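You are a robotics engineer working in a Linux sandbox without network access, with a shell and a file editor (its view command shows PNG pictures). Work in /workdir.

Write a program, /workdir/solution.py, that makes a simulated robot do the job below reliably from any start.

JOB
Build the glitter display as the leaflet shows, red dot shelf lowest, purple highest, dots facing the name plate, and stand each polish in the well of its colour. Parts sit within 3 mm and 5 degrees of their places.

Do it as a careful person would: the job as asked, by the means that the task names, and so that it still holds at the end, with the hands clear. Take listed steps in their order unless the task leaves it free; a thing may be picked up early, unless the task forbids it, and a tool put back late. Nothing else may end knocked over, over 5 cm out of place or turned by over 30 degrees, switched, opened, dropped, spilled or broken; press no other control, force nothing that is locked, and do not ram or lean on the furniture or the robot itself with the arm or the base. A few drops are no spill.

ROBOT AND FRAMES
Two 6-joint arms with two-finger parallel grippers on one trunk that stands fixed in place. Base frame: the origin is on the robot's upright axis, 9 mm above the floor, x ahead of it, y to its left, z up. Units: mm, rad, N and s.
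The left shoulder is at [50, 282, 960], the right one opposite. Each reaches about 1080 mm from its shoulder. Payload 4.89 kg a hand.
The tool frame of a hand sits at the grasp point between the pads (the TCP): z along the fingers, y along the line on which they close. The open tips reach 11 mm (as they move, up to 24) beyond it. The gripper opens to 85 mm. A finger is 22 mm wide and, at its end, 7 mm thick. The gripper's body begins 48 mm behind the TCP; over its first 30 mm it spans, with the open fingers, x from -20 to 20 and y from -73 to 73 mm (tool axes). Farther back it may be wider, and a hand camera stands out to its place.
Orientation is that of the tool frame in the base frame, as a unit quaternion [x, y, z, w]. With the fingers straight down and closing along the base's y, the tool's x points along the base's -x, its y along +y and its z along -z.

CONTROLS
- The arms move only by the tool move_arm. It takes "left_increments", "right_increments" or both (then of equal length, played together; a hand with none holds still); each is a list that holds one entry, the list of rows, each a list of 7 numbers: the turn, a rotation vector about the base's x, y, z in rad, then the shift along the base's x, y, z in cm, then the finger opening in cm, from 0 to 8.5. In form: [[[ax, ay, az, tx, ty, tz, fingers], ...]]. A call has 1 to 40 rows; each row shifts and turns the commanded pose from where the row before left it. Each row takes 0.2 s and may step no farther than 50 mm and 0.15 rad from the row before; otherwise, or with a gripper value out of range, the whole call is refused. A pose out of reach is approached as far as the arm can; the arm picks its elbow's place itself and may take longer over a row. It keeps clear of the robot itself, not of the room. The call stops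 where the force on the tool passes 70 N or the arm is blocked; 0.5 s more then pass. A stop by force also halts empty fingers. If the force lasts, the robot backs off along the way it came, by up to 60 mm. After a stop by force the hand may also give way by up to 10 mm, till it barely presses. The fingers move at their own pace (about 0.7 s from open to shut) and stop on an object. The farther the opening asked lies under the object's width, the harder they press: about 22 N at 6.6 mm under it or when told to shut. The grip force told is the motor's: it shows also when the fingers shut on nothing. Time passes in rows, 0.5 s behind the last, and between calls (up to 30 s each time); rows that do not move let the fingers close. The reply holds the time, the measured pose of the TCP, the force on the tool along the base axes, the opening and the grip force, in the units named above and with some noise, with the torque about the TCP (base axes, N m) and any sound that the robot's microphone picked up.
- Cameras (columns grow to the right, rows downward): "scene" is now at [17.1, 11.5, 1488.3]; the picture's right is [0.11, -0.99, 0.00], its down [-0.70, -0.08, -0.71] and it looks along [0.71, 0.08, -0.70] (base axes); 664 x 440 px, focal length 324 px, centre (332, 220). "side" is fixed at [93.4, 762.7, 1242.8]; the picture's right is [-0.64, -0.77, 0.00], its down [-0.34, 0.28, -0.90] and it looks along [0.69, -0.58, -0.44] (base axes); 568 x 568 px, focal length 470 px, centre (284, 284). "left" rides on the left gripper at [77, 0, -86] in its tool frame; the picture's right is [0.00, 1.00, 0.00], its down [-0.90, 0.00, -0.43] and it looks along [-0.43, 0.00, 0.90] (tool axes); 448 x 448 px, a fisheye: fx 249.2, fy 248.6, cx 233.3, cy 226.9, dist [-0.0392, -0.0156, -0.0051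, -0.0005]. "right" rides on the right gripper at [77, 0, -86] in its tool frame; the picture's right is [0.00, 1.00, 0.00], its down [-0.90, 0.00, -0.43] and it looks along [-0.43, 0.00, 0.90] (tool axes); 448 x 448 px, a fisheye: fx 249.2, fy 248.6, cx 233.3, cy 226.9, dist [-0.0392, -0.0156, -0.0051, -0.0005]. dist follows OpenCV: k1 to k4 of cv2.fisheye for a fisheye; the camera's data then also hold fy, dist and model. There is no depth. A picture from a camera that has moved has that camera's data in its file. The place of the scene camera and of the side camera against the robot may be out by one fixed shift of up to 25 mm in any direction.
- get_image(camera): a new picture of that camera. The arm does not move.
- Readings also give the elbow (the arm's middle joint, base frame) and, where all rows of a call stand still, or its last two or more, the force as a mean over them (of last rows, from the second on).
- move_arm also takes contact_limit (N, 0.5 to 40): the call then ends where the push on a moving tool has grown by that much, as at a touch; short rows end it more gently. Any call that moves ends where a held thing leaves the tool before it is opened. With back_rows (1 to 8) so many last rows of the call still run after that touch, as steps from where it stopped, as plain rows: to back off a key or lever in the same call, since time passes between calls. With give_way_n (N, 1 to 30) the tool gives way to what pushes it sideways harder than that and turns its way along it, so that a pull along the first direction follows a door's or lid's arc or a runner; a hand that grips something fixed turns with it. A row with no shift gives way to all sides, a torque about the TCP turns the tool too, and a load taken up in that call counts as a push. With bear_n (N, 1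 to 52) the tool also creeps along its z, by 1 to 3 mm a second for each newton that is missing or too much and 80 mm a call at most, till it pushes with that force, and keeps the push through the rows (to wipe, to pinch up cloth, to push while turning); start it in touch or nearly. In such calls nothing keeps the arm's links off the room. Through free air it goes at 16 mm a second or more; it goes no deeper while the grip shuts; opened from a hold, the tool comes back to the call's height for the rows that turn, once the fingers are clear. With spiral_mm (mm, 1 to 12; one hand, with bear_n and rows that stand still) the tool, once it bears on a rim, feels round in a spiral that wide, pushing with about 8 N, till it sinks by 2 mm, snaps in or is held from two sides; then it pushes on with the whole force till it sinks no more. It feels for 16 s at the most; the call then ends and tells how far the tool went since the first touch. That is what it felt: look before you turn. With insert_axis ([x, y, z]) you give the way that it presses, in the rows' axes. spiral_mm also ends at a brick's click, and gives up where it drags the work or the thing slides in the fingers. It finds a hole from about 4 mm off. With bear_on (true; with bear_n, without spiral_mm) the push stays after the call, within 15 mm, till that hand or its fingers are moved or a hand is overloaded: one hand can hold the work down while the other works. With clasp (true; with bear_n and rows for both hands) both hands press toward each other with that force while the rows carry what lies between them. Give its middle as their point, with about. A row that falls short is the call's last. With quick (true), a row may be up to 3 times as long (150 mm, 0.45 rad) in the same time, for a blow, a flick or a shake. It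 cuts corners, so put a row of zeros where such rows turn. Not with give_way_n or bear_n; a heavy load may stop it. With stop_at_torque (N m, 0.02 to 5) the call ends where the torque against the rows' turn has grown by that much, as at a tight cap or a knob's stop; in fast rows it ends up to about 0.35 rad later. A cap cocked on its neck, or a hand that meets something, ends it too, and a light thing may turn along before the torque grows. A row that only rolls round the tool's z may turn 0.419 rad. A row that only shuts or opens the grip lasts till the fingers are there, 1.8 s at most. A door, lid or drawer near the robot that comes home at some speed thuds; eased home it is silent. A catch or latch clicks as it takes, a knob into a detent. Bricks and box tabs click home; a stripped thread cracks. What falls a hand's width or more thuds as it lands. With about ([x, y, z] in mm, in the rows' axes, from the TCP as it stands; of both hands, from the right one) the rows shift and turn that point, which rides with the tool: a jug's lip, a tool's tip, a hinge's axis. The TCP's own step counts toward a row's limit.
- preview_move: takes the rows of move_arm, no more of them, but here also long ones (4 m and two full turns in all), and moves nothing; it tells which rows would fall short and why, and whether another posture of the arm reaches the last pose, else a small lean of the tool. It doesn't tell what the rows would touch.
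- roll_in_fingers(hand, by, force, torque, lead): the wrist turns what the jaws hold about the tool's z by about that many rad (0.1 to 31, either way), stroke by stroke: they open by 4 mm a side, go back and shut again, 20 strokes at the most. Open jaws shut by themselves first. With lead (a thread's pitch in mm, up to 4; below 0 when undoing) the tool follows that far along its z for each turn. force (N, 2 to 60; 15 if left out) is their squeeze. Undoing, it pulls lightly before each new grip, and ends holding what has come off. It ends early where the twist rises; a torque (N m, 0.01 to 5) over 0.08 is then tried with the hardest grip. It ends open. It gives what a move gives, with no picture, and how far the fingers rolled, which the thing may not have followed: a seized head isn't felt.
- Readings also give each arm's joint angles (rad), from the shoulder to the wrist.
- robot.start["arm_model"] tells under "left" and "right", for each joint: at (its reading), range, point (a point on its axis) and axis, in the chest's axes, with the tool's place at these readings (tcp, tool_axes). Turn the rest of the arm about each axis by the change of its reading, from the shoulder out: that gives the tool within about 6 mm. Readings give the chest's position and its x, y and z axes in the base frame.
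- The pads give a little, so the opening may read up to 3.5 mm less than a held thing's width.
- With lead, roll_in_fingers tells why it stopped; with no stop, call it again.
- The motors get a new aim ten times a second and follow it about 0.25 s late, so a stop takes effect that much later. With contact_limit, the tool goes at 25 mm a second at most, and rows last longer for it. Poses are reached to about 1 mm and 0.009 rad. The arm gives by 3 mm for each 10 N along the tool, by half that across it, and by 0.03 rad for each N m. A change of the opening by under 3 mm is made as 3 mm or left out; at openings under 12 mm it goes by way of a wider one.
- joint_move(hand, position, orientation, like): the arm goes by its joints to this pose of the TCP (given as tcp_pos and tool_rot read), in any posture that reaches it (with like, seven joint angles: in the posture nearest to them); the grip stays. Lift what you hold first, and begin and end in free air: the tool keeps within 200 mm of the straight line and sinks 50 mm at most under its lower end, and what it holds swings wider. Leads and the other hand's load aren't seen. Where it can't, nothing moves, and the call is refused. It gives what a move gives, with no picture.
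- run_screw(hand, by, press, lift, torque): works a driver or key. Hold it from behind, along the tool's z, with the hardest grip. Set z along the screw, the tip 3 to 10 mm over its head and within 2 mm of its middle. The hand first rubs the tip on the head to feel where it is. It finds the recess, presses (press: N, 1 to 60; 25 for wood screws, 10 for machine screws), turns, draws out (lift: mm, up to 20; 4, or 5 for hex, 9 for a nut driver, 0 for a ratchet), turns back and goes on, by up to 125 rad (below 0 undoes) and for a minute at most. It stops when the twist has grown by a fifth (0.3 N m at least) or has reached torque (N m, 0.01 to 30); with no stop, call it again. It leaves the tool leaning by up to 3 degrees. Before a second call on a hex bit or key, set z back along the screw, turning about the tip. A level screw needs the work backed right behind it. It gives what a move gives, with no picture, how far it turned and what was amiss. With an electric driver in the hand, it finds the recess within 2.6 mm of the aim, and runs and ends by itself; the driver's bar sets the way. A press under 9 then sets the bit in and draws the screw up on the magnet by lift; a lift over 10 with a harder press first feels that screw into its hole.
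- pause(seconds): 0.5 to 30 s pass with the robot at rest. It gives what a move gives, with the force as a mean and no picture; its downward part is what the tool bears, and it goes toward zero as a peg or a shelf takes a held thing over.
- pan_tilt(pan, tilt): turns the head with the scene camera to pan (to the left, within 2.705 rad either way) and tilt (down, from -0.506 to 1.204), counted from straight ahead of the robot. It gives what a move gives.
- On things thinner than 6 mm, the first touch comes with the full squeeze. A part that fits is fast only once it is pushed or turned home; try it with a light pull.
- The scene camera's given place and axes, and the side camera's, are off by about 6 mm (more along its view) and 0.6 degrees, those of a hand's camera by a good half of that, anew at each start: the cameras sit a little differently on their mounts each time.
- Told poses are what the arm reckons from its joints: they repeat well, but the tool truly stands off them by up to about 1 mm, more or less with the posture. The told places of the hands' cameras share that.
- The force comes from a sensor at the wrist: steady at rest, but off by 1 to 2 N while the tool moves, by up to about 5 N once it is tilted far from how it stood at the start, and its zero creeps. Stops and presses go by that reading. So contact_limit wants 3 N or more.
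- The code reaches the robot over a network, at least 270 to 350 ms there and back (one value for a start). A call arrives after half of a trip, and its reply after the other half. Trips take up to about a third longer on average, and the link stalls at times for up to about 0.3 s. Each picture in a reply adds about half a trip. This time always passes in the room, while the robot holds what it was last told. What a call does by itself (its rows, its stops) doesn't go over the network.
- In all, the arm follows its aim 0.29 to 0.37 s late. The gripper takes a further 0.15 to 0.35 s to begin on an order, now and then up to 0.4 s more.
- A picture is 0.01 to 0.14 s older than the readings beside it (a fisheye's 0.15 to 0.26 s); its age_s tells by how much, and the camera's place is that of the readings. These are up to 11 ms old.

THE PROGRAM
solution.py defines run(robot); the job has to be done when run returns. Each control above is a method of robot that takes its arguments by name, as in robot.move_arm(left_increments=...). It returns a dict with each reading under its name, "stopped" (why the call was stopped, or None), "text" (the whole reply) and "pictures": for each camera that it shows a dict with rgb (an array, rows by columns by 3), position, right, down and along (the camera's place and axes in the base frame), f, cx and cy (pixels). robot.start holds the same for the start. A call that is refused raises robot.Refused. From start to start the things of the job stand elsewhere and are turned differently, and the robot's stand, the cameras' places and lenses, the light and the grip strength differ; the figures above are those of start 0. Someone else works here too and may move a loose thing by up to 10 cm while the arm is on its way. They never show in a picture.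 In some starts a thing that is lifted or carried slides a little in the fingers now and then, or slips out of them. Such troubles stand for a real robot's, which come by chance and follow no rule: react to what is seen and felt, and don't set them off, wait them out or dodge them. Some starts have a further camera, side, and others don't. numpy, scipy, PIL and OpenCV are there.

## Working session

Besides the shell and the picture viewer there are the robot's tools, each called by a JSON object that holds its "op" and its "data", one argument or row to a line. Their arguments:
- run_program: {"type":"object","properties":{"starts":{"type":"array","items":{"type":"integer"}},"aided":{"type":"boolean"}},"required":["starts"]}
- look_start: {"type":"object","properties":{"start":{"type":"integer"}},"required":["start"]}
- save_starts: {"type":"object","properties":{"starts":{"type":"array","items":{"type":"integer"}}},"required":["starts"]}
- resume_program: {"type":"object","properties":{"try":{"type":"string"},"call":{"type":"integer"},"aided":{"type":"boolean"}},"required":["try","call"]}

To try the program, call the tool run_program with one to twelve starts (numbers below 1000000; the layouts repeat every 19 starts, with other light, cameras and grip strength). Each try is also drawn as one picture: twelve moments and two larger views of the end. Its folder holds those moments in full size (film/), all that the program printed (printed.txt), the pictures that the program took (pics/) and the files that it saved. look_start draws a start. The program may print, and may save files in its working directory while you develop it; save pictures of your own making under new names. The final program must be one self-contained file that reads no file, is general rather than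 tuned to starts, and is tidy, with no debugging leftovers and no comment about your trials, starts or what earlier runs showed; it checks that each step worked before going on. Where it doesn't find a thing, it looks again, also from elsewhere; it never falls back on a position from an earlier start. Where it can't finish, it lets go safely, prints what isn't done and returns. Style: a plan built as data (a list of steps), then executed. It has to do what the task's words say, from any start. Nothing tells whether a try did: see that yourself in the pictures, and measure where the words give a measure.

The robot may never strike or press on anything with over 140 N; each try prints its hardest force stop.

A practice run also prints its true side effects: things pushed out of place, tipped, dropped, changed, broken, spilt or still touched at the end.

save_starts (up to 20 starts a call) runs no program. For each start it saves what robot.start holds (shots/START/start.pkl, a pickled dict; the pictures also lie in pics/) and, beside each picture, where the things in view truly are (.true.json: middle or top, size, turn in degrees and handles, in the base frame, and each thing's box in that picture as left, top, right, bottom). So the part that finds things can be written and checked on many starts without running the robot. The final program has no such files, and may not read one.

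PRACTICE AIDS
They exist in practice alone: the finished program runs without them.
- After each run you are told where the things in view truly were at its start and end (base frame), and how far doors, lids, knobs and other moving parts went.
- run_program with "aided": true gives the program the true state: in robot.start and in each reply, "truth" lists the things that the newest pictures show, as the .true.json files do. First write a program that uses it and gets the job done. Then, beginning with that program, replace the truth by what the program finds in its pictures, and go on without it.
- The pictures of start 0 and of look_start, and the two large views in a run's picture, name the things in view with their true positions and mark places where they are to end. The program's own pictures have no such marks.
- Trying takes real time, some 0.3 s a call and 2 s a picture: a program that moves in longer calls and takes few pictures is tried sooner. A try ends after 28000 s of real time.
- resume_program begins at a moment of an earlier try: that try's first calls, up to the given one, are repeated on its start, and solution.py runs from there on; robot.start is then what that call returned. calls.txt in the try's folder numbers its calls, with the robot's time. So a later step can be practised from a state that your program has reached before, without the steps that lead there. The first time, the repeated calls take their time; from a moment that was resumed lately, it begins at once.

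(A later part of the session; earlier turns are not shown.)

```bash
cd /workdir && ls -la && cat build.py && wc -l src/* && cat src/1_geometry.py src/2_shapes.py src/3_hand.py
```

```text
total 108
drwxr-xr-x  7 agent agent  4096 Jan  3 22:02 .
drwxr-xr-x 22 root  root   4096 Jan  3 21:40 ..
-rw-r--r--  1 agent agent   283 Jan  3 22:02 build.py
-rw-r--r--  1 agent agent  4199 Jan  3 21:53 cal0.py
-rw-r--r--  1 agent agent  5559 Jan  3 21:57 cal1.py
-rw-r--r--  1 agent agent  2127 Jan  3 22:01 colstat.py
-rw-r--r--  1 agent agent 27135 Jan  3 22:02 core.py
-rw-r--r--  1 agent agent  2043 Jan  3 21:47 exp_head.py
-rw-r--r--  1 agent agent   802 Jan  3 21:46 mont.py
drwxr-xr-x  2 agent agent  4096 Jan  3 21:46 pics
drwxr-xr-x 10 agent agent  4096 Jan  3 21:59 runs
drwxr-xr-x 41 agent agent  4096 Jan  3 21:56 shots
-rw-r--r--  1 agent agent  2521 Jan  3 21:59 solution.py
drwxr-xr-x  2 agent agent  4096 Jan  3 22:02 src
drwxr-xr-x  3 agent agent  4096 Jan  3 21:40 start0
-rw-r--r--  1 agent agent  2154 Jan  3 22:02 t_det.py
-rw-r--r--  1 agent agent   327 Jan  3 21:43 truthlib.py
-rw-r--r--  1 agent agent  1275 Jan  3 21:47 vis0.py
import glob,sys
src=''.join(open(f).read() for f in sorted(glob.glob('/workdir/src/[0-9]*.py'))).rstrip()+'\n'
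open('/workdir/core.py','w').write(src)
if len(sys.argv)>1:
    open('/workdir/solution.py','w').write(src+(open('/workdir/tail.py').read() if sys.argv[1]=='dev' else ''))
   74 src/1_geometry.py
  190 src/2_shapes.py
   37 src/3_hand.py
  268 src/4_vision.py
  569 total
"""Builds the glitter display: cheeks, shelves, polishes and name plate, in the leaflet's order.

The parts are found in the pictures of the hand cameras by their colours and outlines. For each
step a grasp is chosen that suits both where the part stands and where it belongs; where there
is none, the part is first put down on a free spot and taken again. Units: mm, rad, N.
"""
from dataclasses import dataclass, field

import cv2
import numpy as np
from scipy.spatial.transform import Rotation

# ---------------------------------------------------------------------------------------------
# Poses (4 x 4 matrices)
# ---------------------------------------------------------------------------------------------

X, Y, Z = np.eye(3)


def frame(position=(0, 0, 0), turn=(0, 0, 0)):
    pose = np.eye(4)
    pose[:3, :3] = Rotation.from_rotvec(turn).as_matrix()
    pose[:3, 3] = position
    return pose


def turn_of(pose):
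    return Rotation.from_matrix(pose[:3, :3]).as_rotvec()


def lean_of(pose):
    return np.arccos(np.clip(pose[2, 2], -1, 1))


def shifted(poses, shift):
    poses = poses.copy()
    poses[..., :3, 3] += shift
    return poses


def apply(poses, points):
    """Points (n, 3) carried by one pose, or by each of several."""
    return points @ np.swapaxes(poses[..., :3, :3], -1, -2) + poses[..., None, :3, 3]


def local(pose, points):
    return (points - pose[:3, 3]) @ pose[:3, :3]


def norm(vectors):
    return np.sqrt(np.einsum("...i,...i", vectors, vectors))


def unit(vectors):
    return vectors / (norm(vectors)[..., None] + 1e-9)


def ramp(values, zero, one):
    return np.clip((values - zero) / (one - zero), 0, 1)


def grid(xs, ys, zs):
    return np.stack(np.meshgrid(xs, ys, zs, indexing="ij"), -1).reshape(-1, 3).astype(float)


def circle(count):
    angles = np.arange(count) * 2 * np.pi / count
    return np.stack([np.cos(angles), np.sin(angles), 0 * angles], 1)


inverse = np.linalg.inv
DOWN = frame(turn=np.pi * Y)


# ---------------------------------------------------------------------------------------------
# The kit. Each shape has its origin in the middle of its foot and its front towards -y.
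# ---------------------------------------------------------------------------------------------

ROWS = (("red", "silver", "navy"), ("gold", "green", "pink", "black"), ("purple", "orange", "teal"))
STEPS = ((-50, 22), (0, 50), (50, 78))
CHEEK_X, CHEEK_Y, PLATE_Y, SLOT_FLOOR = 113, 14.3, -82, 14
WELL_PITCH, WELL_RADIUS, WELL_FLOOR, WELL_RIM = 53.5, 18, 7, 14


def well_places(row):
    return (np.arange(len(row)) - (len(row) - 1) / 2) * WELL_PITCH


def well_outline(x, eye):
    """The border of the coloured floor of a well: its own edge, or the rim that hides it."""
    ring = circle(24)
    for z, other in ((WELL_FLOOR, WELL_RIM), (WELL_RIM, WELL_FLOOR)):
        points = WELL_RADIUS * ring + (x, 0, z)
        crossing = eye + (points - eye) * (eye[2] - other) / (eye[2] - z)
        shows = norm(crossing - (x, 0, other)) < WELL_RADIUS
        yield points[shows], np.cross(Z, ring)[shows], ring[shows]


class Rod:
    """An upright cone about (x, y), from radius r0 at height z0 to r1 at z1."""

    def __init__(self, x, y, z0, z1, r0, r1, colour, free_ends):
        self.ends = np.array([(x, y, z0), (x, y, z1)], float)
        self.radii, self.colour, self.free_ends = (r0, r1), colour, free_ends

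    def distance(self, points):
        (x, y, z0), (_, _, z1) = self.ends
        z = points[..., 2]
        across = np.hypot(points[..., 0] - x, points[..., 1] - y) - np.interp(z, (z0, z1), self.radii)
        along = np.maximum(z0 - z, z - z1)
        return np.where((across > 0) & (along > 0), np.hypot(across, along), np.maximum(across, along))

    def hides(self, eye, points):
        rays = eye - points
        nearest = np.sum((self.ends[0] - points)[:, :2] * rays[:, :2], 1) / (norm(rays[:, :2]) ** 2 + 1e-9)
        low, high = np.sort((self.ends[:, 2, None] - points[:, 2]) / (rays[:, 2] + 1e-9), 0)
        way = np.clip(np.clip(nearest, low, high), 0, 1)
        return self.distance(points + way[:, None] * rays) < 0.01

    def outline(self, eye):
        toward = unit((eye - self.ends[0]) * (1, 1, 0))
        away = (eye - self.ends[0]) @ toward
        height, flare = self.ends[1, 2] - self.ends[0, 2], self.radii[1] - self.radii[0]
        graze = (self.radii[0] + flare * (eye[2] - self.ends[0, 2]) / height) / (away + 1e-9)
        if abs(graze) < 0.8:
            share = np.linspace(0.1, 0.9, int(height / 4))[:, None]
            for side in (-1, 1):
                out = graze * toward + side * np.sqrt(1 - graze ** 2) * np.cross(Z, toward)
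                along = height * Z + flare * out
                yield self.ends[0] + self.radii[0] * out + share * along, along, out
        for end in self.free_ends:
            ring = circle(int(8 + 1.5 * self.radii[end]))
            face = Z if end else -Z
            ring = ring[(ring @ toward > graze) != ((eye - self.ends[end]) @ face > 0)]
            yield self.ends[end] + self.radii[end] * ring, np.cross(Z, ring), ring + face


class Block:
    """A row of boxes of one width, each given as (from y, to y, height)."""

    def __init__(self, width, steps, colour):
        half = width / 2
        self.colour = colour
        self.boxes = [np.array([(-half, y0, 0), (half, y1, z)], float) for y0, y1, z in steps]
        tops = [(0, y, z) for y0, y1, z in steps for y in (y0, y1)]
        corners = np.array([(0, steps[0][0], 0), *tops, (0, steps[-1][1], 0)], float)
        following = np.roll(corners, -1, 0)
        faces = unit(np.cross(X, following - corners))
        self.edges = []
        for i, (a, b) in enumerate(zip(corners, following)):
            for start, end, other in ((a - half * X, b - half * X, -X), (a + half * X, b + half * X, X),
                                      (a - half * X, a + half * X, faces[i - 1])):
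                along = unit(end - start)
                count = int(1.5 * np.sqrt(norm(end - start)))
                self.edges.append((np.linspace(start + 3 * along, end - 3 * along, count), along, faces[i], other))

    def distance(self, points):
        distances = []
        for low, high in self.boxes:
            beyond = np.maximum(low - points, points - high)
            inside = np.maximum(np.maximum(beyond[..., 0], beyond[..., 1]), beyond[..., 2])
            distances.append(norm(np.maximum(beyond, 0)) + np.minimum(inside, 0))
        return np.min(distances, 0)

    def hides(self, eye, points):
        hidden = np.zeros(len(points), bool)
        for box in self.boxes:
            ways = (box[:, None] - points) / (eye - points + 1e-9)
            hidden |= np.maximum(ways.min(0).max(1), 0) < np.minimum(ways.max(0).min(1), 1)
        return hidden

    def outline(self, eye):
        for points, along, face, other in self.edges:
            facing = [normal for normal in (face, other) if (eye - points[0]) @ normal > 0]
            if len(facing) == 1:
                yield points, along, face + other


@dataclass(eq=False)
class Shape:
    solids: list
    paint: dict             # colour -> points that show it
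    pinches: list           # (point between the pads, closing axis, width, cost)
    rests: list             # the ways in which it can lie on the table, upright first
    symmetry: int = 1       # turns about z that look alike; 0 for a round thing
    depth: float = 8        # how far it sinks into its seat
    wells: tuple = ()
    skin: np.ndarray = field(init=False)

    def __post_init__(self):
        skin = []
        for solid in self.solids:
            if isinstance(solid, Rod):
                skin += [end + radius * circle(8) for end, radius in zip(solid.ends, solid.radii)]
            else:
                skin += [grid(*(np.linspace(a, b, 2 + int((b - a) / 24)) for a, b in box.T)) for box in solid.boxes]
        self.skin = np.concatenate(skin)

    def distance(self, points):
        return np.min([solid.distance(points) for solid in self.solids], 0)

    def hides(self, eye, points):
        return np.any([solid.hides(eye, points) for solid in self.solids], 0)

    def outline(self, eye):
        """Points of the outline seen from eye, with tangent, outward direction and inner colour."""
        lines = [(*line, solid.colour) for solid in self.solids for line in solid.outline(eye)]
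        if eye[2] > 40:
            lines += [(*line, colour) for x, colour in zip(well_places(self.wells), self.wells)
                      for line in well_outline(x, eye)]
        points, tangents, outward = (np.concatenate([np.broadcast_to(line[i], line[0].shape) for line in lines])
                                     for i in range(3))
        return points, tangents, outward, np.concatenate([np.full(len(line[0]), line[3]) for line in lines])


def plinth_shape():
    paint = {"wood": grid(np.linspace(-131, 131, 7), np.linspace(-96, 96, 5), [20]),
             "no wood": np.r_[grid([-146, 146], range(-90, 91, 45), [20]), grid(range(-120, 121, 60), [-111, 111], [20])]}
    return Shape([Block(274, [(-102, 102, 22)], "wood")], paint, [], [frame()])


def cheek_shape():
    solids = [Block(16, [(y - 25, y + 25, z) for y, z in STEPS], "wood")]
    solids += [Rod(0, y, z, z + 12.6, 4, 4, "peg", [1]) for y, z in STEPS]
    paint = {"wood": np.concatenate([grid([-4, 4], [y - 20, y + 20], [4, z - 4]) for y, z in STEPS]),
             "peg": np.array([(0, y, z + 8.0) for y, z in STEPS])}
    faces = [(-50, 11), (-12, 36), (10, 36), (38, 40), (38, 64), (50, 64), (63, 64)]
    pinches = [((0, y, z), X, 16, (y - 19) ** 2 / 3000) for y, z in faces] + [((0, 50, 68), Y, 50, 2.0)]
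    rests = [frame()] + [frame(8 * Z, side * np.pi / 2 * Y) for side in (-1, 1)]
    return Shape(solids, paint, pinches, rests)


def shelf_shape(row):
    paint = {colour: 9 * circle(4) + (x, 0, 11) for x, colour in zip(well_places(row), row)}
    paint["wood"] = np.r_[grid([-122, -102, 102, 122], [-17, 17], [14]), grid(well_places(row[1:]), [-17, 17], [14])]
    paint["no wood"] = np.r_[grid(range(-120, 121, 80), [-33, 33], [14]), grid([-136, 136], [-12, 12], [14])]
    pinches = [((x, 0, 8), Y, 48, x ** 2 / 1200) for x in range(-60, 61, 15)]
    return Shape([Block(254, [(-24, 24, 16)], "wood")], paint, pinches, [frame()], depth=13, wells=row)


def plate_shape():
    paint = {"white": grid(np.linspace(-54, 54, 10), [-2, 2], [29]),
             "no white": np.r_[grid(np.linspace(-54, 54, 5), [-14, 14], [29]), grid([-68, 68], [-2, 2], [29])]}
    pinches = [((x, 0, 22), Y, 12, x ** 2 / 1500) for x in range(-45, 46, 15)]
    return Shape([Block(120, [(-6, 6, 30)], "white")], paint, pinches, [frame()], symmetry=2)


def polish_shape(colour):
    solids = [Rod(0, 0, 6.5, 41, 16.3, 14.6, colour, [0]), Rod(0, 0, 44, 82, 9.4, 8.4, "black", [1])]
    paint = {"cap": grid([0], [0], [56, 66, 76]), colour: np.concatenate([11 * circle(6) + z * Z for z in (12, 26)])}
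    shape = Shape(solids, paint, [((0, 0, 67), Y, 18.5, 0)], [frame(), frame(17 * Z, 1.62 * Y)], symmetry=0, depth=9)
    shape.skin = np.r_[shape.skin, 17 * circle(8)]
    return shape


@dataclass(eq=False)
class Part:
    name: str
    shape: Shape
    pose: np.ndarray = None     # None while it is not known where the part is
    base: "Part" = None         # the part that it has been seated in
    seat: np.ndarray = None     # its pose in that part


# ---------------------------------------------------------------------------------------------
# The hand, in the tool frame
# ---------------------------------------------------------------------------------------------

# Straight edges of one half of the open gripper, with the background to one side of each.
GRIPPER_EDGES = np.array([
    (-10.85, -42.78, 5.00, -10.90, -42.78, -22.00), (6.00, -42.61, 10.13, -6.01, -42.67, 10.26),
    (10.70, -48.60, 7.72, 10.62, -44.38, 7.54), (17.02, -28.82, -68.82, 17.02, -38.43, -57.54),
    (10.18, -13.01, -49.22, 10.17, -8.61, -49.21), (10.25, -5.39, -49.92, 10.06, -2.09, -50.71),
    (11.82, -71.85, -58.98, 11.78, -73.98, -43.11), (-11.94, -61.62, -46.02, -11.80, -59.19, -64.02),
    (7.25, -66.39, -33.94, 7.17, -62.07, -32.28), (7.74, -36.89, -73.99, 7.70, -33.47, -69.22),
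    (6.91, -56.18, -21.71, 7.02, -56.06, -4.09)]).reshape(-1, 2, 3)
WIDE = 85


def fingertip(opening):
    """How far the fingertips reach beyond the TCP."""
    return np.sqrt(57.5 ** 2 - (opening / 2 - 5.7) ** 2) - 33


def hand_balls(opening):
    """Centres and radii of balls that fill the fingers, the gripper, its camera and the wrist."""
    y, tip = opening / 2, fingertip(opening)
    knuckle, heel = np.array([0, y + 7.5, tip - 44.5]), np.array([0, y + 25.5, tip - 51])
    finger = [(grid([-7.5, 0, 7.5], [y + 3.8], tip - np.array([3.6, 12, 23, 34])), 3.8),
              (grid([0], [y + 7], tip - np.array([15, 25, 35])), 7),
              (np.linspace(heel, (0, 60, -78), 4)[1:], 13),
              (grid([-6, 6], [y + 17, y + 25.5], [tip - 49]), 7.5),
              (grid([0], [10], [-60]), 12), (grid([0], [24], [-80]), 20)]
    finger += [(np.linspace(knuckle, (0, 16, -75), 4) + x * X, 6.5) for x in (-11, 11)]
    groups = finger + [(centres * (1, -1, 1), radius) for centres, radius in finger]
    groups += [(grid([0], [0], [-108]), 36), (grid([0], [0], [-135, -170, -205, -242, -265]), 43),
               (grid([50], [0], [-112]), 15), (grid([78], [0], [-97]), 26)]
    return (np.concatenate([centres for centres, _ in groups]),
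            np.concatenate([np.full(len(centres), radius) for centres, radius in groups]))
```

```bash
cd /workdir && cat src/4_vision.py && cat t_det.py && cat truthlib.py
```

```text
# ---------------------------------------------------------------------------------------------
# Seeing
# ---------------------------------------------------------------------------------------------

# Directions in the plane of log(red / green) and log(blue / green), in degrees.
HUES = {"red": -1, "pink": 30, "purple": 58, "navy": 100, "teal": 179, "green": -143, "gold": -78, "orange": -41}
FLAT = np.array([30, 30, 0.7, 1e-4, 1e-4, 0.3])     # how free a fit is in each of the six directions


def camera_pose(picture):
    pose = frame(picture["position"])
    pose[:3, :3] = Rotation.from_matrix(np.c_[picture["right"], picture["down"], picture["along"]]).as_matrix()
    return pose


def sample(image, pixels, mode=cv2.INTER_LINEAR):
    maps = np.float32(pixels if pixels.ndim == 3 else pixels[None])
    values = cv2.remap(image, maps, None, mode)
    return values if pixels.ndim == 3 else values[0]


class View:
    """One picture of a hand's fisheye camera, with the table's white divided out."""

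    def __init__(self, picture, tool, mount, opening):
        self.tool, self.camera = tool, tool @ mount
        self.centre = np.array([picture["cx"], picture["cy"]])
        self.focal = np.array([picture["f"], picture["fy"]])
        self.bend = [*picture["dist"][::-1], 1]
        rgb = cv2.GaussianBlur(np.float32(picture["rgb"]), (0, 0), 0.7)
        least = rgb.min(2)
        self.rgb = rgb / np.median(rgb[least >= np.percentile(least, 88)], 0)
        self.maps = {}
        self.clear = np.zeros(least.shape, np.uint8)
        cv2.circle(self.clear, self.centre.astype(int), int(0.98 * picture["f"]), 1, -1)
        centres, radii = hand_balls(opening)
        for centre, radius in zip(apply(tool, centres[:-2]), radii):
            size = picture["f"] * np.arcsin(min(1, radius / norm(centre - self.eye)))
            cv2.circle(self.clear, self.project(centre).astype(int), int(size + 4), 0, -1)
        self.clear = cv2.morphologyEx(self.clear, cv2.MORPH_OPEN, np.ones((13, 13), np.uint8))
        self.clear[[0, 1, 2, -3, -2, -1]] = self.clear[:, [0, 1, 2, -3, -2, -1]] = 0

    @property
    def eye(self):
        return self.camera[:3, 3]

    def project(self, points):
        seen = local(self.camera, points)
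        aside = norm(seen[..., :2]) + 1e-9
        angle = np.minimum(np.arctan2(aside, seen[..., 2]), 1.35)
        return self.centre + self.focal * seen[..., :2] * (angle * np.polyval(self.bend, angle ** 2) / aside)[..., None]

    def shows(self, pixels):
        return sample(self.clear, pixels, cv2.INTER_NEAREST) > 0

    def map(self, colour):
        """How much each pixel looks like the colour, from 0 to 1."""
        if colour not in self.maps:
            self.maps[colour] = 1 - self.map(colour[3:]) if colour.startswith("no ") else np.float32(self.rate(colour))
        return self.maps[colour]

    def rate(self, colour):
        red, green, blue = np.log(self.rgb + 0.05).transpose(2, 0, 1)
        chroma, hue = np.hypot(red - green, blue - green), np.degrees(np.arctan2(blue - green, red - green))
        bright = self.rgb.max(2)

        def near(angle, width):
            return ramp(np.abs((hue - angle + 180) % 360 - 180), width + 9, width)

        if colour in ("black", "cap"):
            return ramp(bright, 0.45 if colour == "black" else 0.32, 0.18) * ramp(chroma, 0.36, 0.22)
        if colour == "wood":
            return near(-42, 20) * ramp(chroma, 0.1, 0.25) * ramp(chroma, 1.25, 1.0) * ramp(self.rgb[..., 2], 0.75, 0.55)
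        if colour == "peg":
            stands_out = self.rgb[..., 1] / (cv2.erode(self.rgb[..., 1], np.ones((19, 19), np.uint8)) + 0.02)
            return near(-60, 8) * ramp(chroma, 0.12, 0.24) * ramp(chroma, 0.8, 0.62) * ramp(stands_out, 1.3, 1.8)
        if colour == "silver":
            return ramp(chroma, 0.25, 0.15) * ramp(bright, 0.25, 0.4) * (0.3 + 0.7 * ramp(blue - green, 0.005, 0.035))
        table = ramp(chroma, 0.13, 0.07) * ramp(bright, 0.35, 0.5)
        if colour == "table":
            return table
        if colour == "white":
            light = self.rgb[..., 0]
            around = cv2.blur(light * table, (61, 61)) / (cv2.blur(table, (61, 61)) + 1e-3)
            return table * ramp(light / (around + 1e-3), 1.02, 1.14)
        vivid = ramp(chroma + bright, 1.3, 1.6) if colour == "orange" else ramp(chroma, 0.3, 0.6)
        return near(HUES[colour], 10) * vivid

    def find_edges(self, pixels, normals, colours, reach):
        """For each pixel, the offset along its normal to the likeliest edge, and that edge's strength."""
        offsets = np.arange(-reach - 2, reach + 2.1, 0.5)
        lines = pixels[:, None] + offsets[:, None] * normals[:, None]
        rgb = sample(self.rgb, lines, cv2.INTER_CUBIC)
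        slope = norm(rgb[:, 4:-2] - rgb[:, 2:-4])
        strength = slope / (norm(rgb[:, 3:-3]) + 0.25)
        for colour in set(colours):
            chosen = colours == colour
            likeness = sample(self.map(colour), lines[chosen])
            inside, outside = likeness[:, :-6], likeness[:, 6:]
            strength[chosen] *= 0.15 + 0.35 * inside + 0.5 * np.maximum(inside - outside, 0)
        strength[colours == "white"] *= 3
        peaks = (slope[:, 1:-1] >= slope[:, :-2]) & (slope[:, 1:-1] > slope[:, 2:])
        strength = np.where(peaks, strength[:, 1:-1], 0)
        best = np.argmax(strength / (1 + (offsets[4:-4] / reach) ** 2), 1)
        rows = np.arange(len(best))
        before, at, after = (slope[rows, best + i] for i in range(3))
        between = np.clip(0.25 * (before - after) / (before - 2 * at + after - 1e-9), -0.25, 0.25)
        return offsets[best + 4] + between, ramp(strength[rows, best], 0.015, 0.12)

    def image_normals(self, points, tangents):
        """Pixels, unit normals there, and how the pixel moves along its normal when the point moves."""
        pixels = self.project(points)
        change = np.stack([self.project(points + 0.01 * axis) - pixels for axis in (X, Y, Z)], -1) / 0.01
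        normals = unit(np.einsum("nij,nj->ni", change, tangents))[:, ::-1] * (1, -1)
        return pixels, normals, np.einsum("ni,nij->nj", normals, change)

    def unhidden(self, points, parts):
        free = self.shows(self.project(points))
        for part in parts:
            free &= ~part.shape.hides(local(part.pose, self.eye), local(part.pose, points))
        return free


def calibrate(pictures, mount):
    """The camera's true pose on the hand, from the outline of the open gripper."""
    blend = dict(pictures[0], rgb=np.percentile([picture["rgb"] for picture in pictures], 75, axis=0))
    view = View(blend, frame(), mount, WIDE)
    edges = np.r_[GRIPPER_EDGES, (GRIPPER_EDGES * (1, -1, 1))[:, ::-1]]
    points = np.concatenate([np.linspace(a, b, 8) for a, b in edges])
    tangents = np.repeat(edges[:, 1] - edges[:, 0], 8, 0)
    shifts = grid(*[np.arange(-12, 12.1, 1)] * 3)
    pixels, light = view.project(points - shifts[:, None]), np.log(view.rgb.mean(2) + 0.06)
    normals = view.image_normals(points, tangents)[1]
    contrast = sample(light, pixels + 4 * normals) - sample(light, pixels - 4 * normals)
    view.camera = shifted(view.camera, shifts[np.argmax(contrast.mean(1))])
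    for reach in (6, 5, 4, 3, 2, 2):
        pixels, normals, pull = view.image_normals(points, tangents)
        miss, strength = view.find_edges(pixels, normals, np.full(len(points), "black"), reach)
        weight = np.sqrt(strength / (1 + (16 * miss / reach ** 2) ** 2))
        rows = -np.c_[pull, np.cross(points - view.eye, pull)]
        view.camera = nudged(view.camera, np.linalg.lstsq(rows * weight[:, None], miss * weight)[0], frame(view.eye))
    return view.camera


def nudged(pose, change, pivot):
    """The pose after a shift and a turn that are given in the frame of the pivot."""
    return pivot @ frame(change[:3], change[3:6]) @ inverse(pivot) @ pose


@dataclass
class Fit:
    pose: np.ndarray
    seen: float = 0         # share of the outline that lies in view
    edges: float = 0        # share of that which is borne out by the pictures
    paint: float = 0        # how well the colours agree

    @property
    def score(self):
        return self.edges * self.paint


def fit_pose(shape, guess, views, others=(), freedom=FLAT, pivot=None, reaches=(7, 5, 3, 2, 2)):
    """Moves the shape from the guess until its outline lies on the edges in the pictures."""
    pose, total = guess, np.zeros(7)
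    pivot = frame(guess[:3, 3]) if pivot is None else pivot
    stiffness = np.r_[freedom, 0.4] ** -2.0     # the seventh unknown is a swelling of the outline, in pixels
    masks = {}
    for reach in reaches:
        found, shares = [], []
        for view in views:
            eye = local(pose, view.eye)
            points, tangents, outward, colours = shape.outline(eye)
            keep = ~shape.hides(eye, points + 0.6 * outward) | np.isin(colours, shape.wells)
            points, colours = apply(pose, points[keep]), colours[keep]
            tangents, outward = tangents[keep] @ pose[:3, :3].T, outward[keep] @ pose[:3, :3].T
            keep = view.unhidden(points + outward, others)
            shares.append(keep.mean())
            if keep.sum() >= 6:
                pixels, normals, pull = view.image_normals(points[keep], tangents[keep])
                side = np.sign(np.sum(pull * outward[keep], 1))[:, None]
                miss, strength = view.find_edges(pixels, normals * side, colours[keep], reach)
                pull = pull * side @ pivot[:3, :3]
                found.append(np.c_[pull, np.cross(local(pivot, points[keep]), pull), np.ones(len(miss)), miss, strength])
        if not found:
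            return Fit(guess)
        found = np.concatenate(found)
        rows, miss, strength = found[:, :7], found[:, 7], found[:, 8]
        weighted = rows * (strength / (1 + (10 * miss / reach ** 2) ** 2))[:, None] / 0.6 ** 2
        change = np.linalg.solve(weighted.T @ rows + np.diag(stiffness), weighted.T @ miss - stiffness * total)
        total += change
        pose = nudged(pose, change, pivot)
    borne_out = np.mean((np.abs(miss - rows @ change) < 1) & (strength > 0.05))
    return Fit(pose, max(shares), borne_out, paint_score(shape, pose, views, others))


def paint_score(shape, pose, views, others):
    scores = []
    for colour, points in shape.paint.items():
        points = apply(pose, points)
        values = np.concatenate([sample(view.map(colour), view.project(points))[view.unhidden(points, others)]
                                 for view in views])
        if len(values):
            scores.append(values.mean())
    return np.prod(scores) ** (1 / len(scores)) if scores else 0


class Chart:
    """What several views show of a stretch of the table, as maps from above."""
    CELL = 3

    def __init__(self, views, low, high):
        self.views, self.low = views, np.array(low, float)
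        xs, ys = (np.arange(a, b, self.CELL) for a, b in zip(low, high))
        self.points = grid(xs, ys, [0]).reshape(len(xs), len(ys), 3)
        self.layers = {}

    def samples(self, colour, z):
        for view in self.views:
            pixels = view.project(self.points + z * Z)
            steep = (view.eye[2] - z) / norm(self.points + z * Z - view.eye)
            yield sample(view.map(colour), pixels), view.shows(pixels) * steep ** 4

    def layer(self, colour, z):
        if (colour, z) not in self.layers:
            values, weights = np.swapaxes(list(self.samples(colour, z)), 0, 1)
            self.layers[colour, z] = np.float32(np.sum(values * weights, 0) / (weights.sum(0) + 1e-6))
        return self.layers[colour, z]

    def disagreement(self, colour, z):
        mean = self.layer(colour, z)
        return sum(np.sum((values - mean) ** 2 * weights) for values, weights in self.samples(colour, z))

    def match(self, shape, pose):
        """How well the colours agree with the shape in this pose, when it is put at each cell."""
        score = 1
        for colour, points in shape.paint.items():
            total = 0
            for x, y, z in apply(pose, points):
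                layer = self.layer(colour, 2 * round(z / 2))
                slide = np.array([[1, 0, -y / self.CELL], [0, 1, -x / self.CELL]])
                total = total + cv2.warpAffine(layer, slide, layer.shape[::-1], flags=cv2.INTER_NEAREST)
            score = score * total / len(points)
        return score ** (1 / len(shape.paint))

    def candidates(self, shape, rests, table, count):
        found = []
        for rest in rests:
            turns = 1 if not shape.symmetry and lean_of(rest) == 0 else 90 // max(shape.symmetry, 1)
            for yaw in np.radians(4) * np.arange(turns):
                pose = frame(table * Z, yaw * Z) @ rest
                score = cv2.GaussianBlur(self.match(shape, pose), (3, 3), 0)
                for _ in range(3):
                    _, best, _, cell = cv2.minMaxLoc(score)
                    found.append((best, shifted(pose, self.points[cell[::-1]])))
                    cv2.circle(score, cell, 7, 0, -1)
        chosen = []
        for score, pose in sorted(found, key=lambda entry: -entry[0]):
            if score > 0.2 and len(chosen) < count and all(gap(shape, pose, other) > 20 for other in chosen):
                chosen.append(pose)
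        return chosen


def gap(shape, pose, other):
    """The farthest that any point of the shape lies apart in the two poses."""
    points = shape.skin if shape.symmetry else shape.skin * Z
    return norm(apply(pose, points) - apply(other, points)).max()


import sys,pickle,time
from core import *
from truthlib import truth
np.set_printoptions(suppress=True,precision=2,linewidth=200)
for s in map(int,sys.argv[1:]):
    t0=time.time()
    st=pickle.load(open(f'shots/{s}/start.pkl','rb')); pics=pickle.load(open(f'runs/005_start{s}/survey.pkl','rb')); views=[]
    for h in('left','right'):
        tool=frame(st[h+'_tcp_pos'],Rotation.from_quat(st[h+'_tool_rot']).as_rotvec()); M0=inverse(tool)@camera_pose(st['pictures'][h])
        ps=[p for k,p in pics if k==h]; M=calibrate(ps,M0)
        views+=[View(p,camera_pose(p)@inverse(M0),M,85) for p in ps]
    T=truth(s); tz=T[0]['foot_top_z'][0]
    ch=Chart(views,(700,-300),(1050,450)); zs=np.arange(680,820,10); d=[ch.disagreement('wood',z) for z in zs]; z0=zs[np.argmin(d)]-15
    print('==',s,'table',tz,z0,round(time.time()-t0,1))
    ch=Chart(views,(500,-750),(1250,900)); table=z0; known=[]
    for name,sh in [('plinth',plinth_shape())]+[(r[0]+' dot',shelf_shape(r)) for r in ROWS]+[('cheek',cheek_shape())]+[(c+' glit',polish_shape(c)) for r in ROWS for c in r]+[('plate',plate_shape())]:
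        t0=time.time(); C=ch.candidates(sh,sh.rests[:1],table,4); t1=time.time(); out=[]
        fr=FLAT.copy()
        if name=='plinth': fr[2]=20
        fits=[]
        for c in C:
            vs=sorted(views,key=lambda v:norm(v.eye-c[:3,3])+1000*(1-v.shows(v.project(apply(c,sh.skin))).mean()))[:4]
            f=fit_pose(sh,c,vs,known,fr); fits.append(f)
        fits.sort(key=lambda f:-f.score)
        for f in fits:
            tt=[t for t in T if name in t['name']]; e=''
            if tt:
                t=min(tt,key=lambda t:norm(f.pose[:2,3]-t['centre'][:2])); e=np.r_[f.pose[:3,3]-[*t['centre'][:2],tz],(np.degrees(turn_of(f.pose)[2])-t['yaw']+180)%360-180][:4 if sh.symmetry else 3].round(1).tolist()
                if norm(np.array(e[:2]))>15: e=int(norm(np.array(e[:2])))
            out.append(f'{e} {f.edges:.2f} {f.paint:.2f}')
        if name=='plinth': table=fits[0].pose[2,3]
        if fits: known+=[Part(name,sh,f.pose) for f in fits[:1+(name=='cheek')]]
        print(f'{name:12s}{t1-t0:.1f} {time.time()-t1:.1f}',' | '.join(out))
import json,glob
def truth(s):
    out=[]
    for f in glob.glob(f'/workdir/shots/{s}/pics/*.true.json'):
        for t in json.load(open(f))['things']:
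            if not any(o['name']==t['name'] and o['centre']==t['centre'] for o in out): out.append(t)
    return sorted(out,key=lambda t:(('polish' in t['name']),t['name']))
```

```bash
cd /workdir && cat solution.py && cat exp_head.py && cat vis0.py mont.py && ls runs
```

```text
import numpy as np, pickle, time
from scipy.spatial.transform import Rotation as Rot
np.set_printoptions(suppress=True,linewidth=200)
DOWN=Rot.from_quat([0,1,0,0])
def ori(yaw,pitch=0,roll=0): return Rot.from_euler('z',yaw,degrees=True)*Rot.from_euler('y',-pitch,degrees=True)*Rot.from_euler('x',roll,degrees=True)*DOWN
class X:
    def __init__(s,robot): s.robot=robot; s.r=dict(robot.start); s.log=[]; s.g={'left':8.5,'right':8.5}; s.truth=robot.start.get('truth')
    def pose(s,h): return np.array(s.r[h+'_tcp_pos']),Rot.from_quat(s.r[h+'_tool_rot'])
    def rows(s,h,rows,tag='',**kw):
        r=s.robot.move_arm(**{h+'_increments':[rows]},**kw); s.r.update(r)
        ex={k:v for k,v in r.items() if k not in s.robot.start and 'joints allow' not in k}
        print(tag,h,r[h+'_tcp_pos'],r[h+'_tool_rot'],'F',r[h+'_ft_force'],'open',r[h+'_opening'],r[h+'_grip_force'],r['stopped'],r['t'],ex)
        return r
    def goto(s,h,p,R=None,g=None,step=40,**kw):
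        if g is not None: s.g[h]=g
        p0,R0=s.pose(h); dp=np.array(p)-p0; dr=(R*R0.inv()).as_rotvec() if R is not None else np.zeros(3)
        n=int(max(np.ceil(np.linalg.norm(dp)/step),np.ceil(np.linalg.norm(dr)/0.14),1))
        return s.rows(h,[[*map(float,dr/n),*map(float,dp/n/10),s.g[h]]]*n,tag=str(np.round(p,1)),**kw)
    def by(s,h,d,**kw): return s.goto(h,s.pose(h)[0]+d,**kw)
    def grip(s,h,g): s.g[h]=g; return s.rows(h,[[0,0,0,0,0,0,g]],tag='grip')
    def snap(s,h,tag='',pause=True,show=None):
        if pause: s.r.update(s.robot.pause(seconds=0.5))
        r=s.robot.get_image(camera=h); s.log.append(dict(tag=tag,hand=h,pic=r['pictures'][h],truth=r.get('truth'),read={k:v for k,v in s.r.items() if k not in('pictures','truth','text')}))
        if show: print('   TRUTH',[(t['name'],t['centre'],t['yaw'],t['tilt'],t['foot_top_z']) for t in r['truth'] if any(w in t['name'] for w in show)], s.r.get(h+'_tcp_pos'),s.r.get(h+'_ft_force'))
        return r
    def camat(s,h,c,R,tag='cal'):
        s.goto(h,np.array(c)-R.apply([77,0,-86]),R); s.snap(h,tag)
def run(robot):
    x=X(robot); pics=[(h,robot.start['pictures'][h]) for h in('left','right')]
    import io,contextlib
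    with contextlib.redirect_stdout(io.StringIO()):
      for h,s in(('left',1),('right',-1)):
        for cx,cy,t in[(720,120,15),(840,180,10),(720,340,15),(840,460,10),(720,560,15)]:
            R=ori(0,t); x.goto(h,np.array([cx,s*cy,1070])-R.apply([77,0,-86]),R); x.snap(h); pics.append((h,x.log[-1]['pic']))
    pickle.dump(pics,open('survey.pkl','wb'))
import numpy as np, pickle, time
from scipy.spatial.transform import Rotation as Rot
np.set_printoptions(suppress=True,linewidth=200)
DOWN=Rot.from_quat([0,1,0,0])
def ori(yaw,pitch=0,roll=0): return Rot.from_euler('z',yaw,degrees=True)*Rot.from_euler('y',-pitch,degrees=True)*Rot.from_euler('x',roll,degrees=True)*DOWN
class X:
    def __init__(s,robot): s.robot=robot; s.r=dict(robot.start); s.log=[]; s.g={'left':8.5,'right':8.5}; s.truth=robot.start.get('truth')
    def pose(s,h): return np.array(s.r[h+'_tcp_pos']),Rot.from_quat(s.r[h+'_tool_rot'])
    def rows(s,h,rows,tag='',**kw):
        r=s.robot.move_arm(**{h+'_increments':[rows]},**kw); s.r.update(r)
        ex={k:v for k,v in r.items() if k not in s.robot.start and 'joints allow' not in k}
        print(tag,h,r[h+'_tcp_pos'],r[h+'_tool_rot'],'F',r[h+'_ft_force'],'open',r[h+'_opening'],r[h+'_grip_force'],r['stopped'],r['t'],ex)
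        return r
    def goto(s,h,p,R=None,g=None,step=40,**kw):
        if g is not None: s.g[h]=g
        p0,R0=s.pose(h); dp=np.array(p)-p0; dr=(R*R0.inv()).as_rotvec() if R is not None else np.zeros(3)
        n=int(max(np.ceil(np.linalg.norm(dp)/step),np.ceil(np.linalg.norm(dr)/0.14),1))
        return s.rows(h,[[*map(float,dr/n),*map(float,dp/n/10),s.g[h]]]*n,tag=str(np.round(p,1)),**kw)
    def by(s,h,d,**kw): return s.goto(h,s.pose(h)[0]+d,**kw)
    def grip(s,h,g): s.g[h]=g; return s.rows(h,[[0,0,0,0,0,0,g]],tag='grip')
    def snap(s,h,tag='',pause=True,show=None):
        if pause: s.r.update(s.robot.pause(seconds=0.5))
        r=s.robot.get_image(camera=h); s.log.append(dict(tag=tag,hand=h,pic=r['pictures'][h],truth=r.get('truth'),read={k:v for k,v in s.r.items() if k not in('pictures','truth','text')}))
        if show: print('   TRUTH',[(t['name'],t['centre'],t['yaw'],t['tilt'],t['foot_top_z']) for t in r['truth'] if any(w in t['name'] for w in show)], s.r.get(h+'_tcp_pos'),s.r.get(h+'_ft_force'))
        return r
    def camat(s,h,c,R,tag='cal'):
        s.goto(h,np.array(c)-R.apply([77,0,-86]),R); s.snap(h,tag)
import numpy as np, cv2, json
def load(f):
    c=json.load(open(f+'.json')); c={k:(np.array(v) if isinstance(v,list) else v) for k,v in c.items()}; c['rgb']=cv2.imread(f+'.png')[:,:,::-1].copy(); return c
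def proj(c,P):
    R=np.array([c['right'],c['down'],c['along']]); q=(P-c['position'])@R.T
    if c.get('model')=='fisheye':
        r=np.hypot(q[...,0],q[...,1])+1e-9; t=np.arctan2(r,q[...,2]); k=c['dist']; t2=t*t
        d=t*(1+t2*(k[0]+t2*(k[1]+t2*(k[2]+t2*k[3]))))/r
        return np.stack([c['cx']+c['f']*d*q[...,0],c['cy']+c['fy']*d*q[...,1]],-1)
    return np.stack([c['cx']+c['f']*q[...,0]/q[...,2],c['cy']+c['f']*q[...,1]/q[...,2]],-1)
def plane(c,o,a,b,ra,rb,s,grid=10):
    A,B=np.meshgrid(np.arange(ra[0],ra[1],1/s),np.arange(rb[1],rb[0],-1/s))
    P=np.array(o)+A[...,None]*np.array(a)+B[...,None]*np.array(b)
    uv=proj(c,P).astype(np.float32)
    im=cv2.remap(c['rgb'][:,:,::-1].copy(),uv[...,0],uv[...,1],cv2.INTER_CUBIC)
    im=(255*(im/255.)**0.7).astype(np.uint8)
    for x in range(int(np.ceil(ra[0]/grid))*grid,int(ra[1]),grid):
        for y in range(int(np.ceil(rb[0]/grid))*grid,int(rb[1]),grid):
            cv2.circle(im,(int((x-ra[0])*s),int((rb[1]-y)*s)),2 if x%50==0 and y%50==0 else 1,(0,255,0) if x and y else (255,0,0),-1)
    return im
import cv2,numpy as np,sys
def mont(files,out,cols=3,scale=1.0,rot=False):
    ims=[]
    for f in files:
        im=cv2.imread(f) if isinstance(f,str) else f
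        if rot: im=im[::-1,::-1].copy()
        im=cv2.resize(im,None,fx=scale,fy=scale,interpolation=cv2.INTER_CUBIC if scale>=1 else cv2.INTER_AREA)
        if isinstance(f,str): cv2.putText(im,f.split('/')[-1][:-4],(4,16),0,0.5,(0,255,255),1)
        ims.append(im)
    H=max(i.shape[0] for i in ims);W=max(i.shape[1] for i in ims)
    ims=[np.pad(i,((0,H-i.shape[0]),(0,W-i.shape[1]),(0,0))) for i in ims]
    while len(ims)%cols: ims.append(ims[0]*0)
    cv2.imwrite(out,np.vstack([np.hstack(ims[i:i+cols]) for i in range(0,len(ims),cols)]))
if __name__=='__main__':
    mont(sys.argv[4:],sys.argv[1],int(sys.argv[2]),float(sys.argv[3]))
002_start0
003_start0
005_start1
005_start10
005_start13
005_start18
005_start3
005_start4
```

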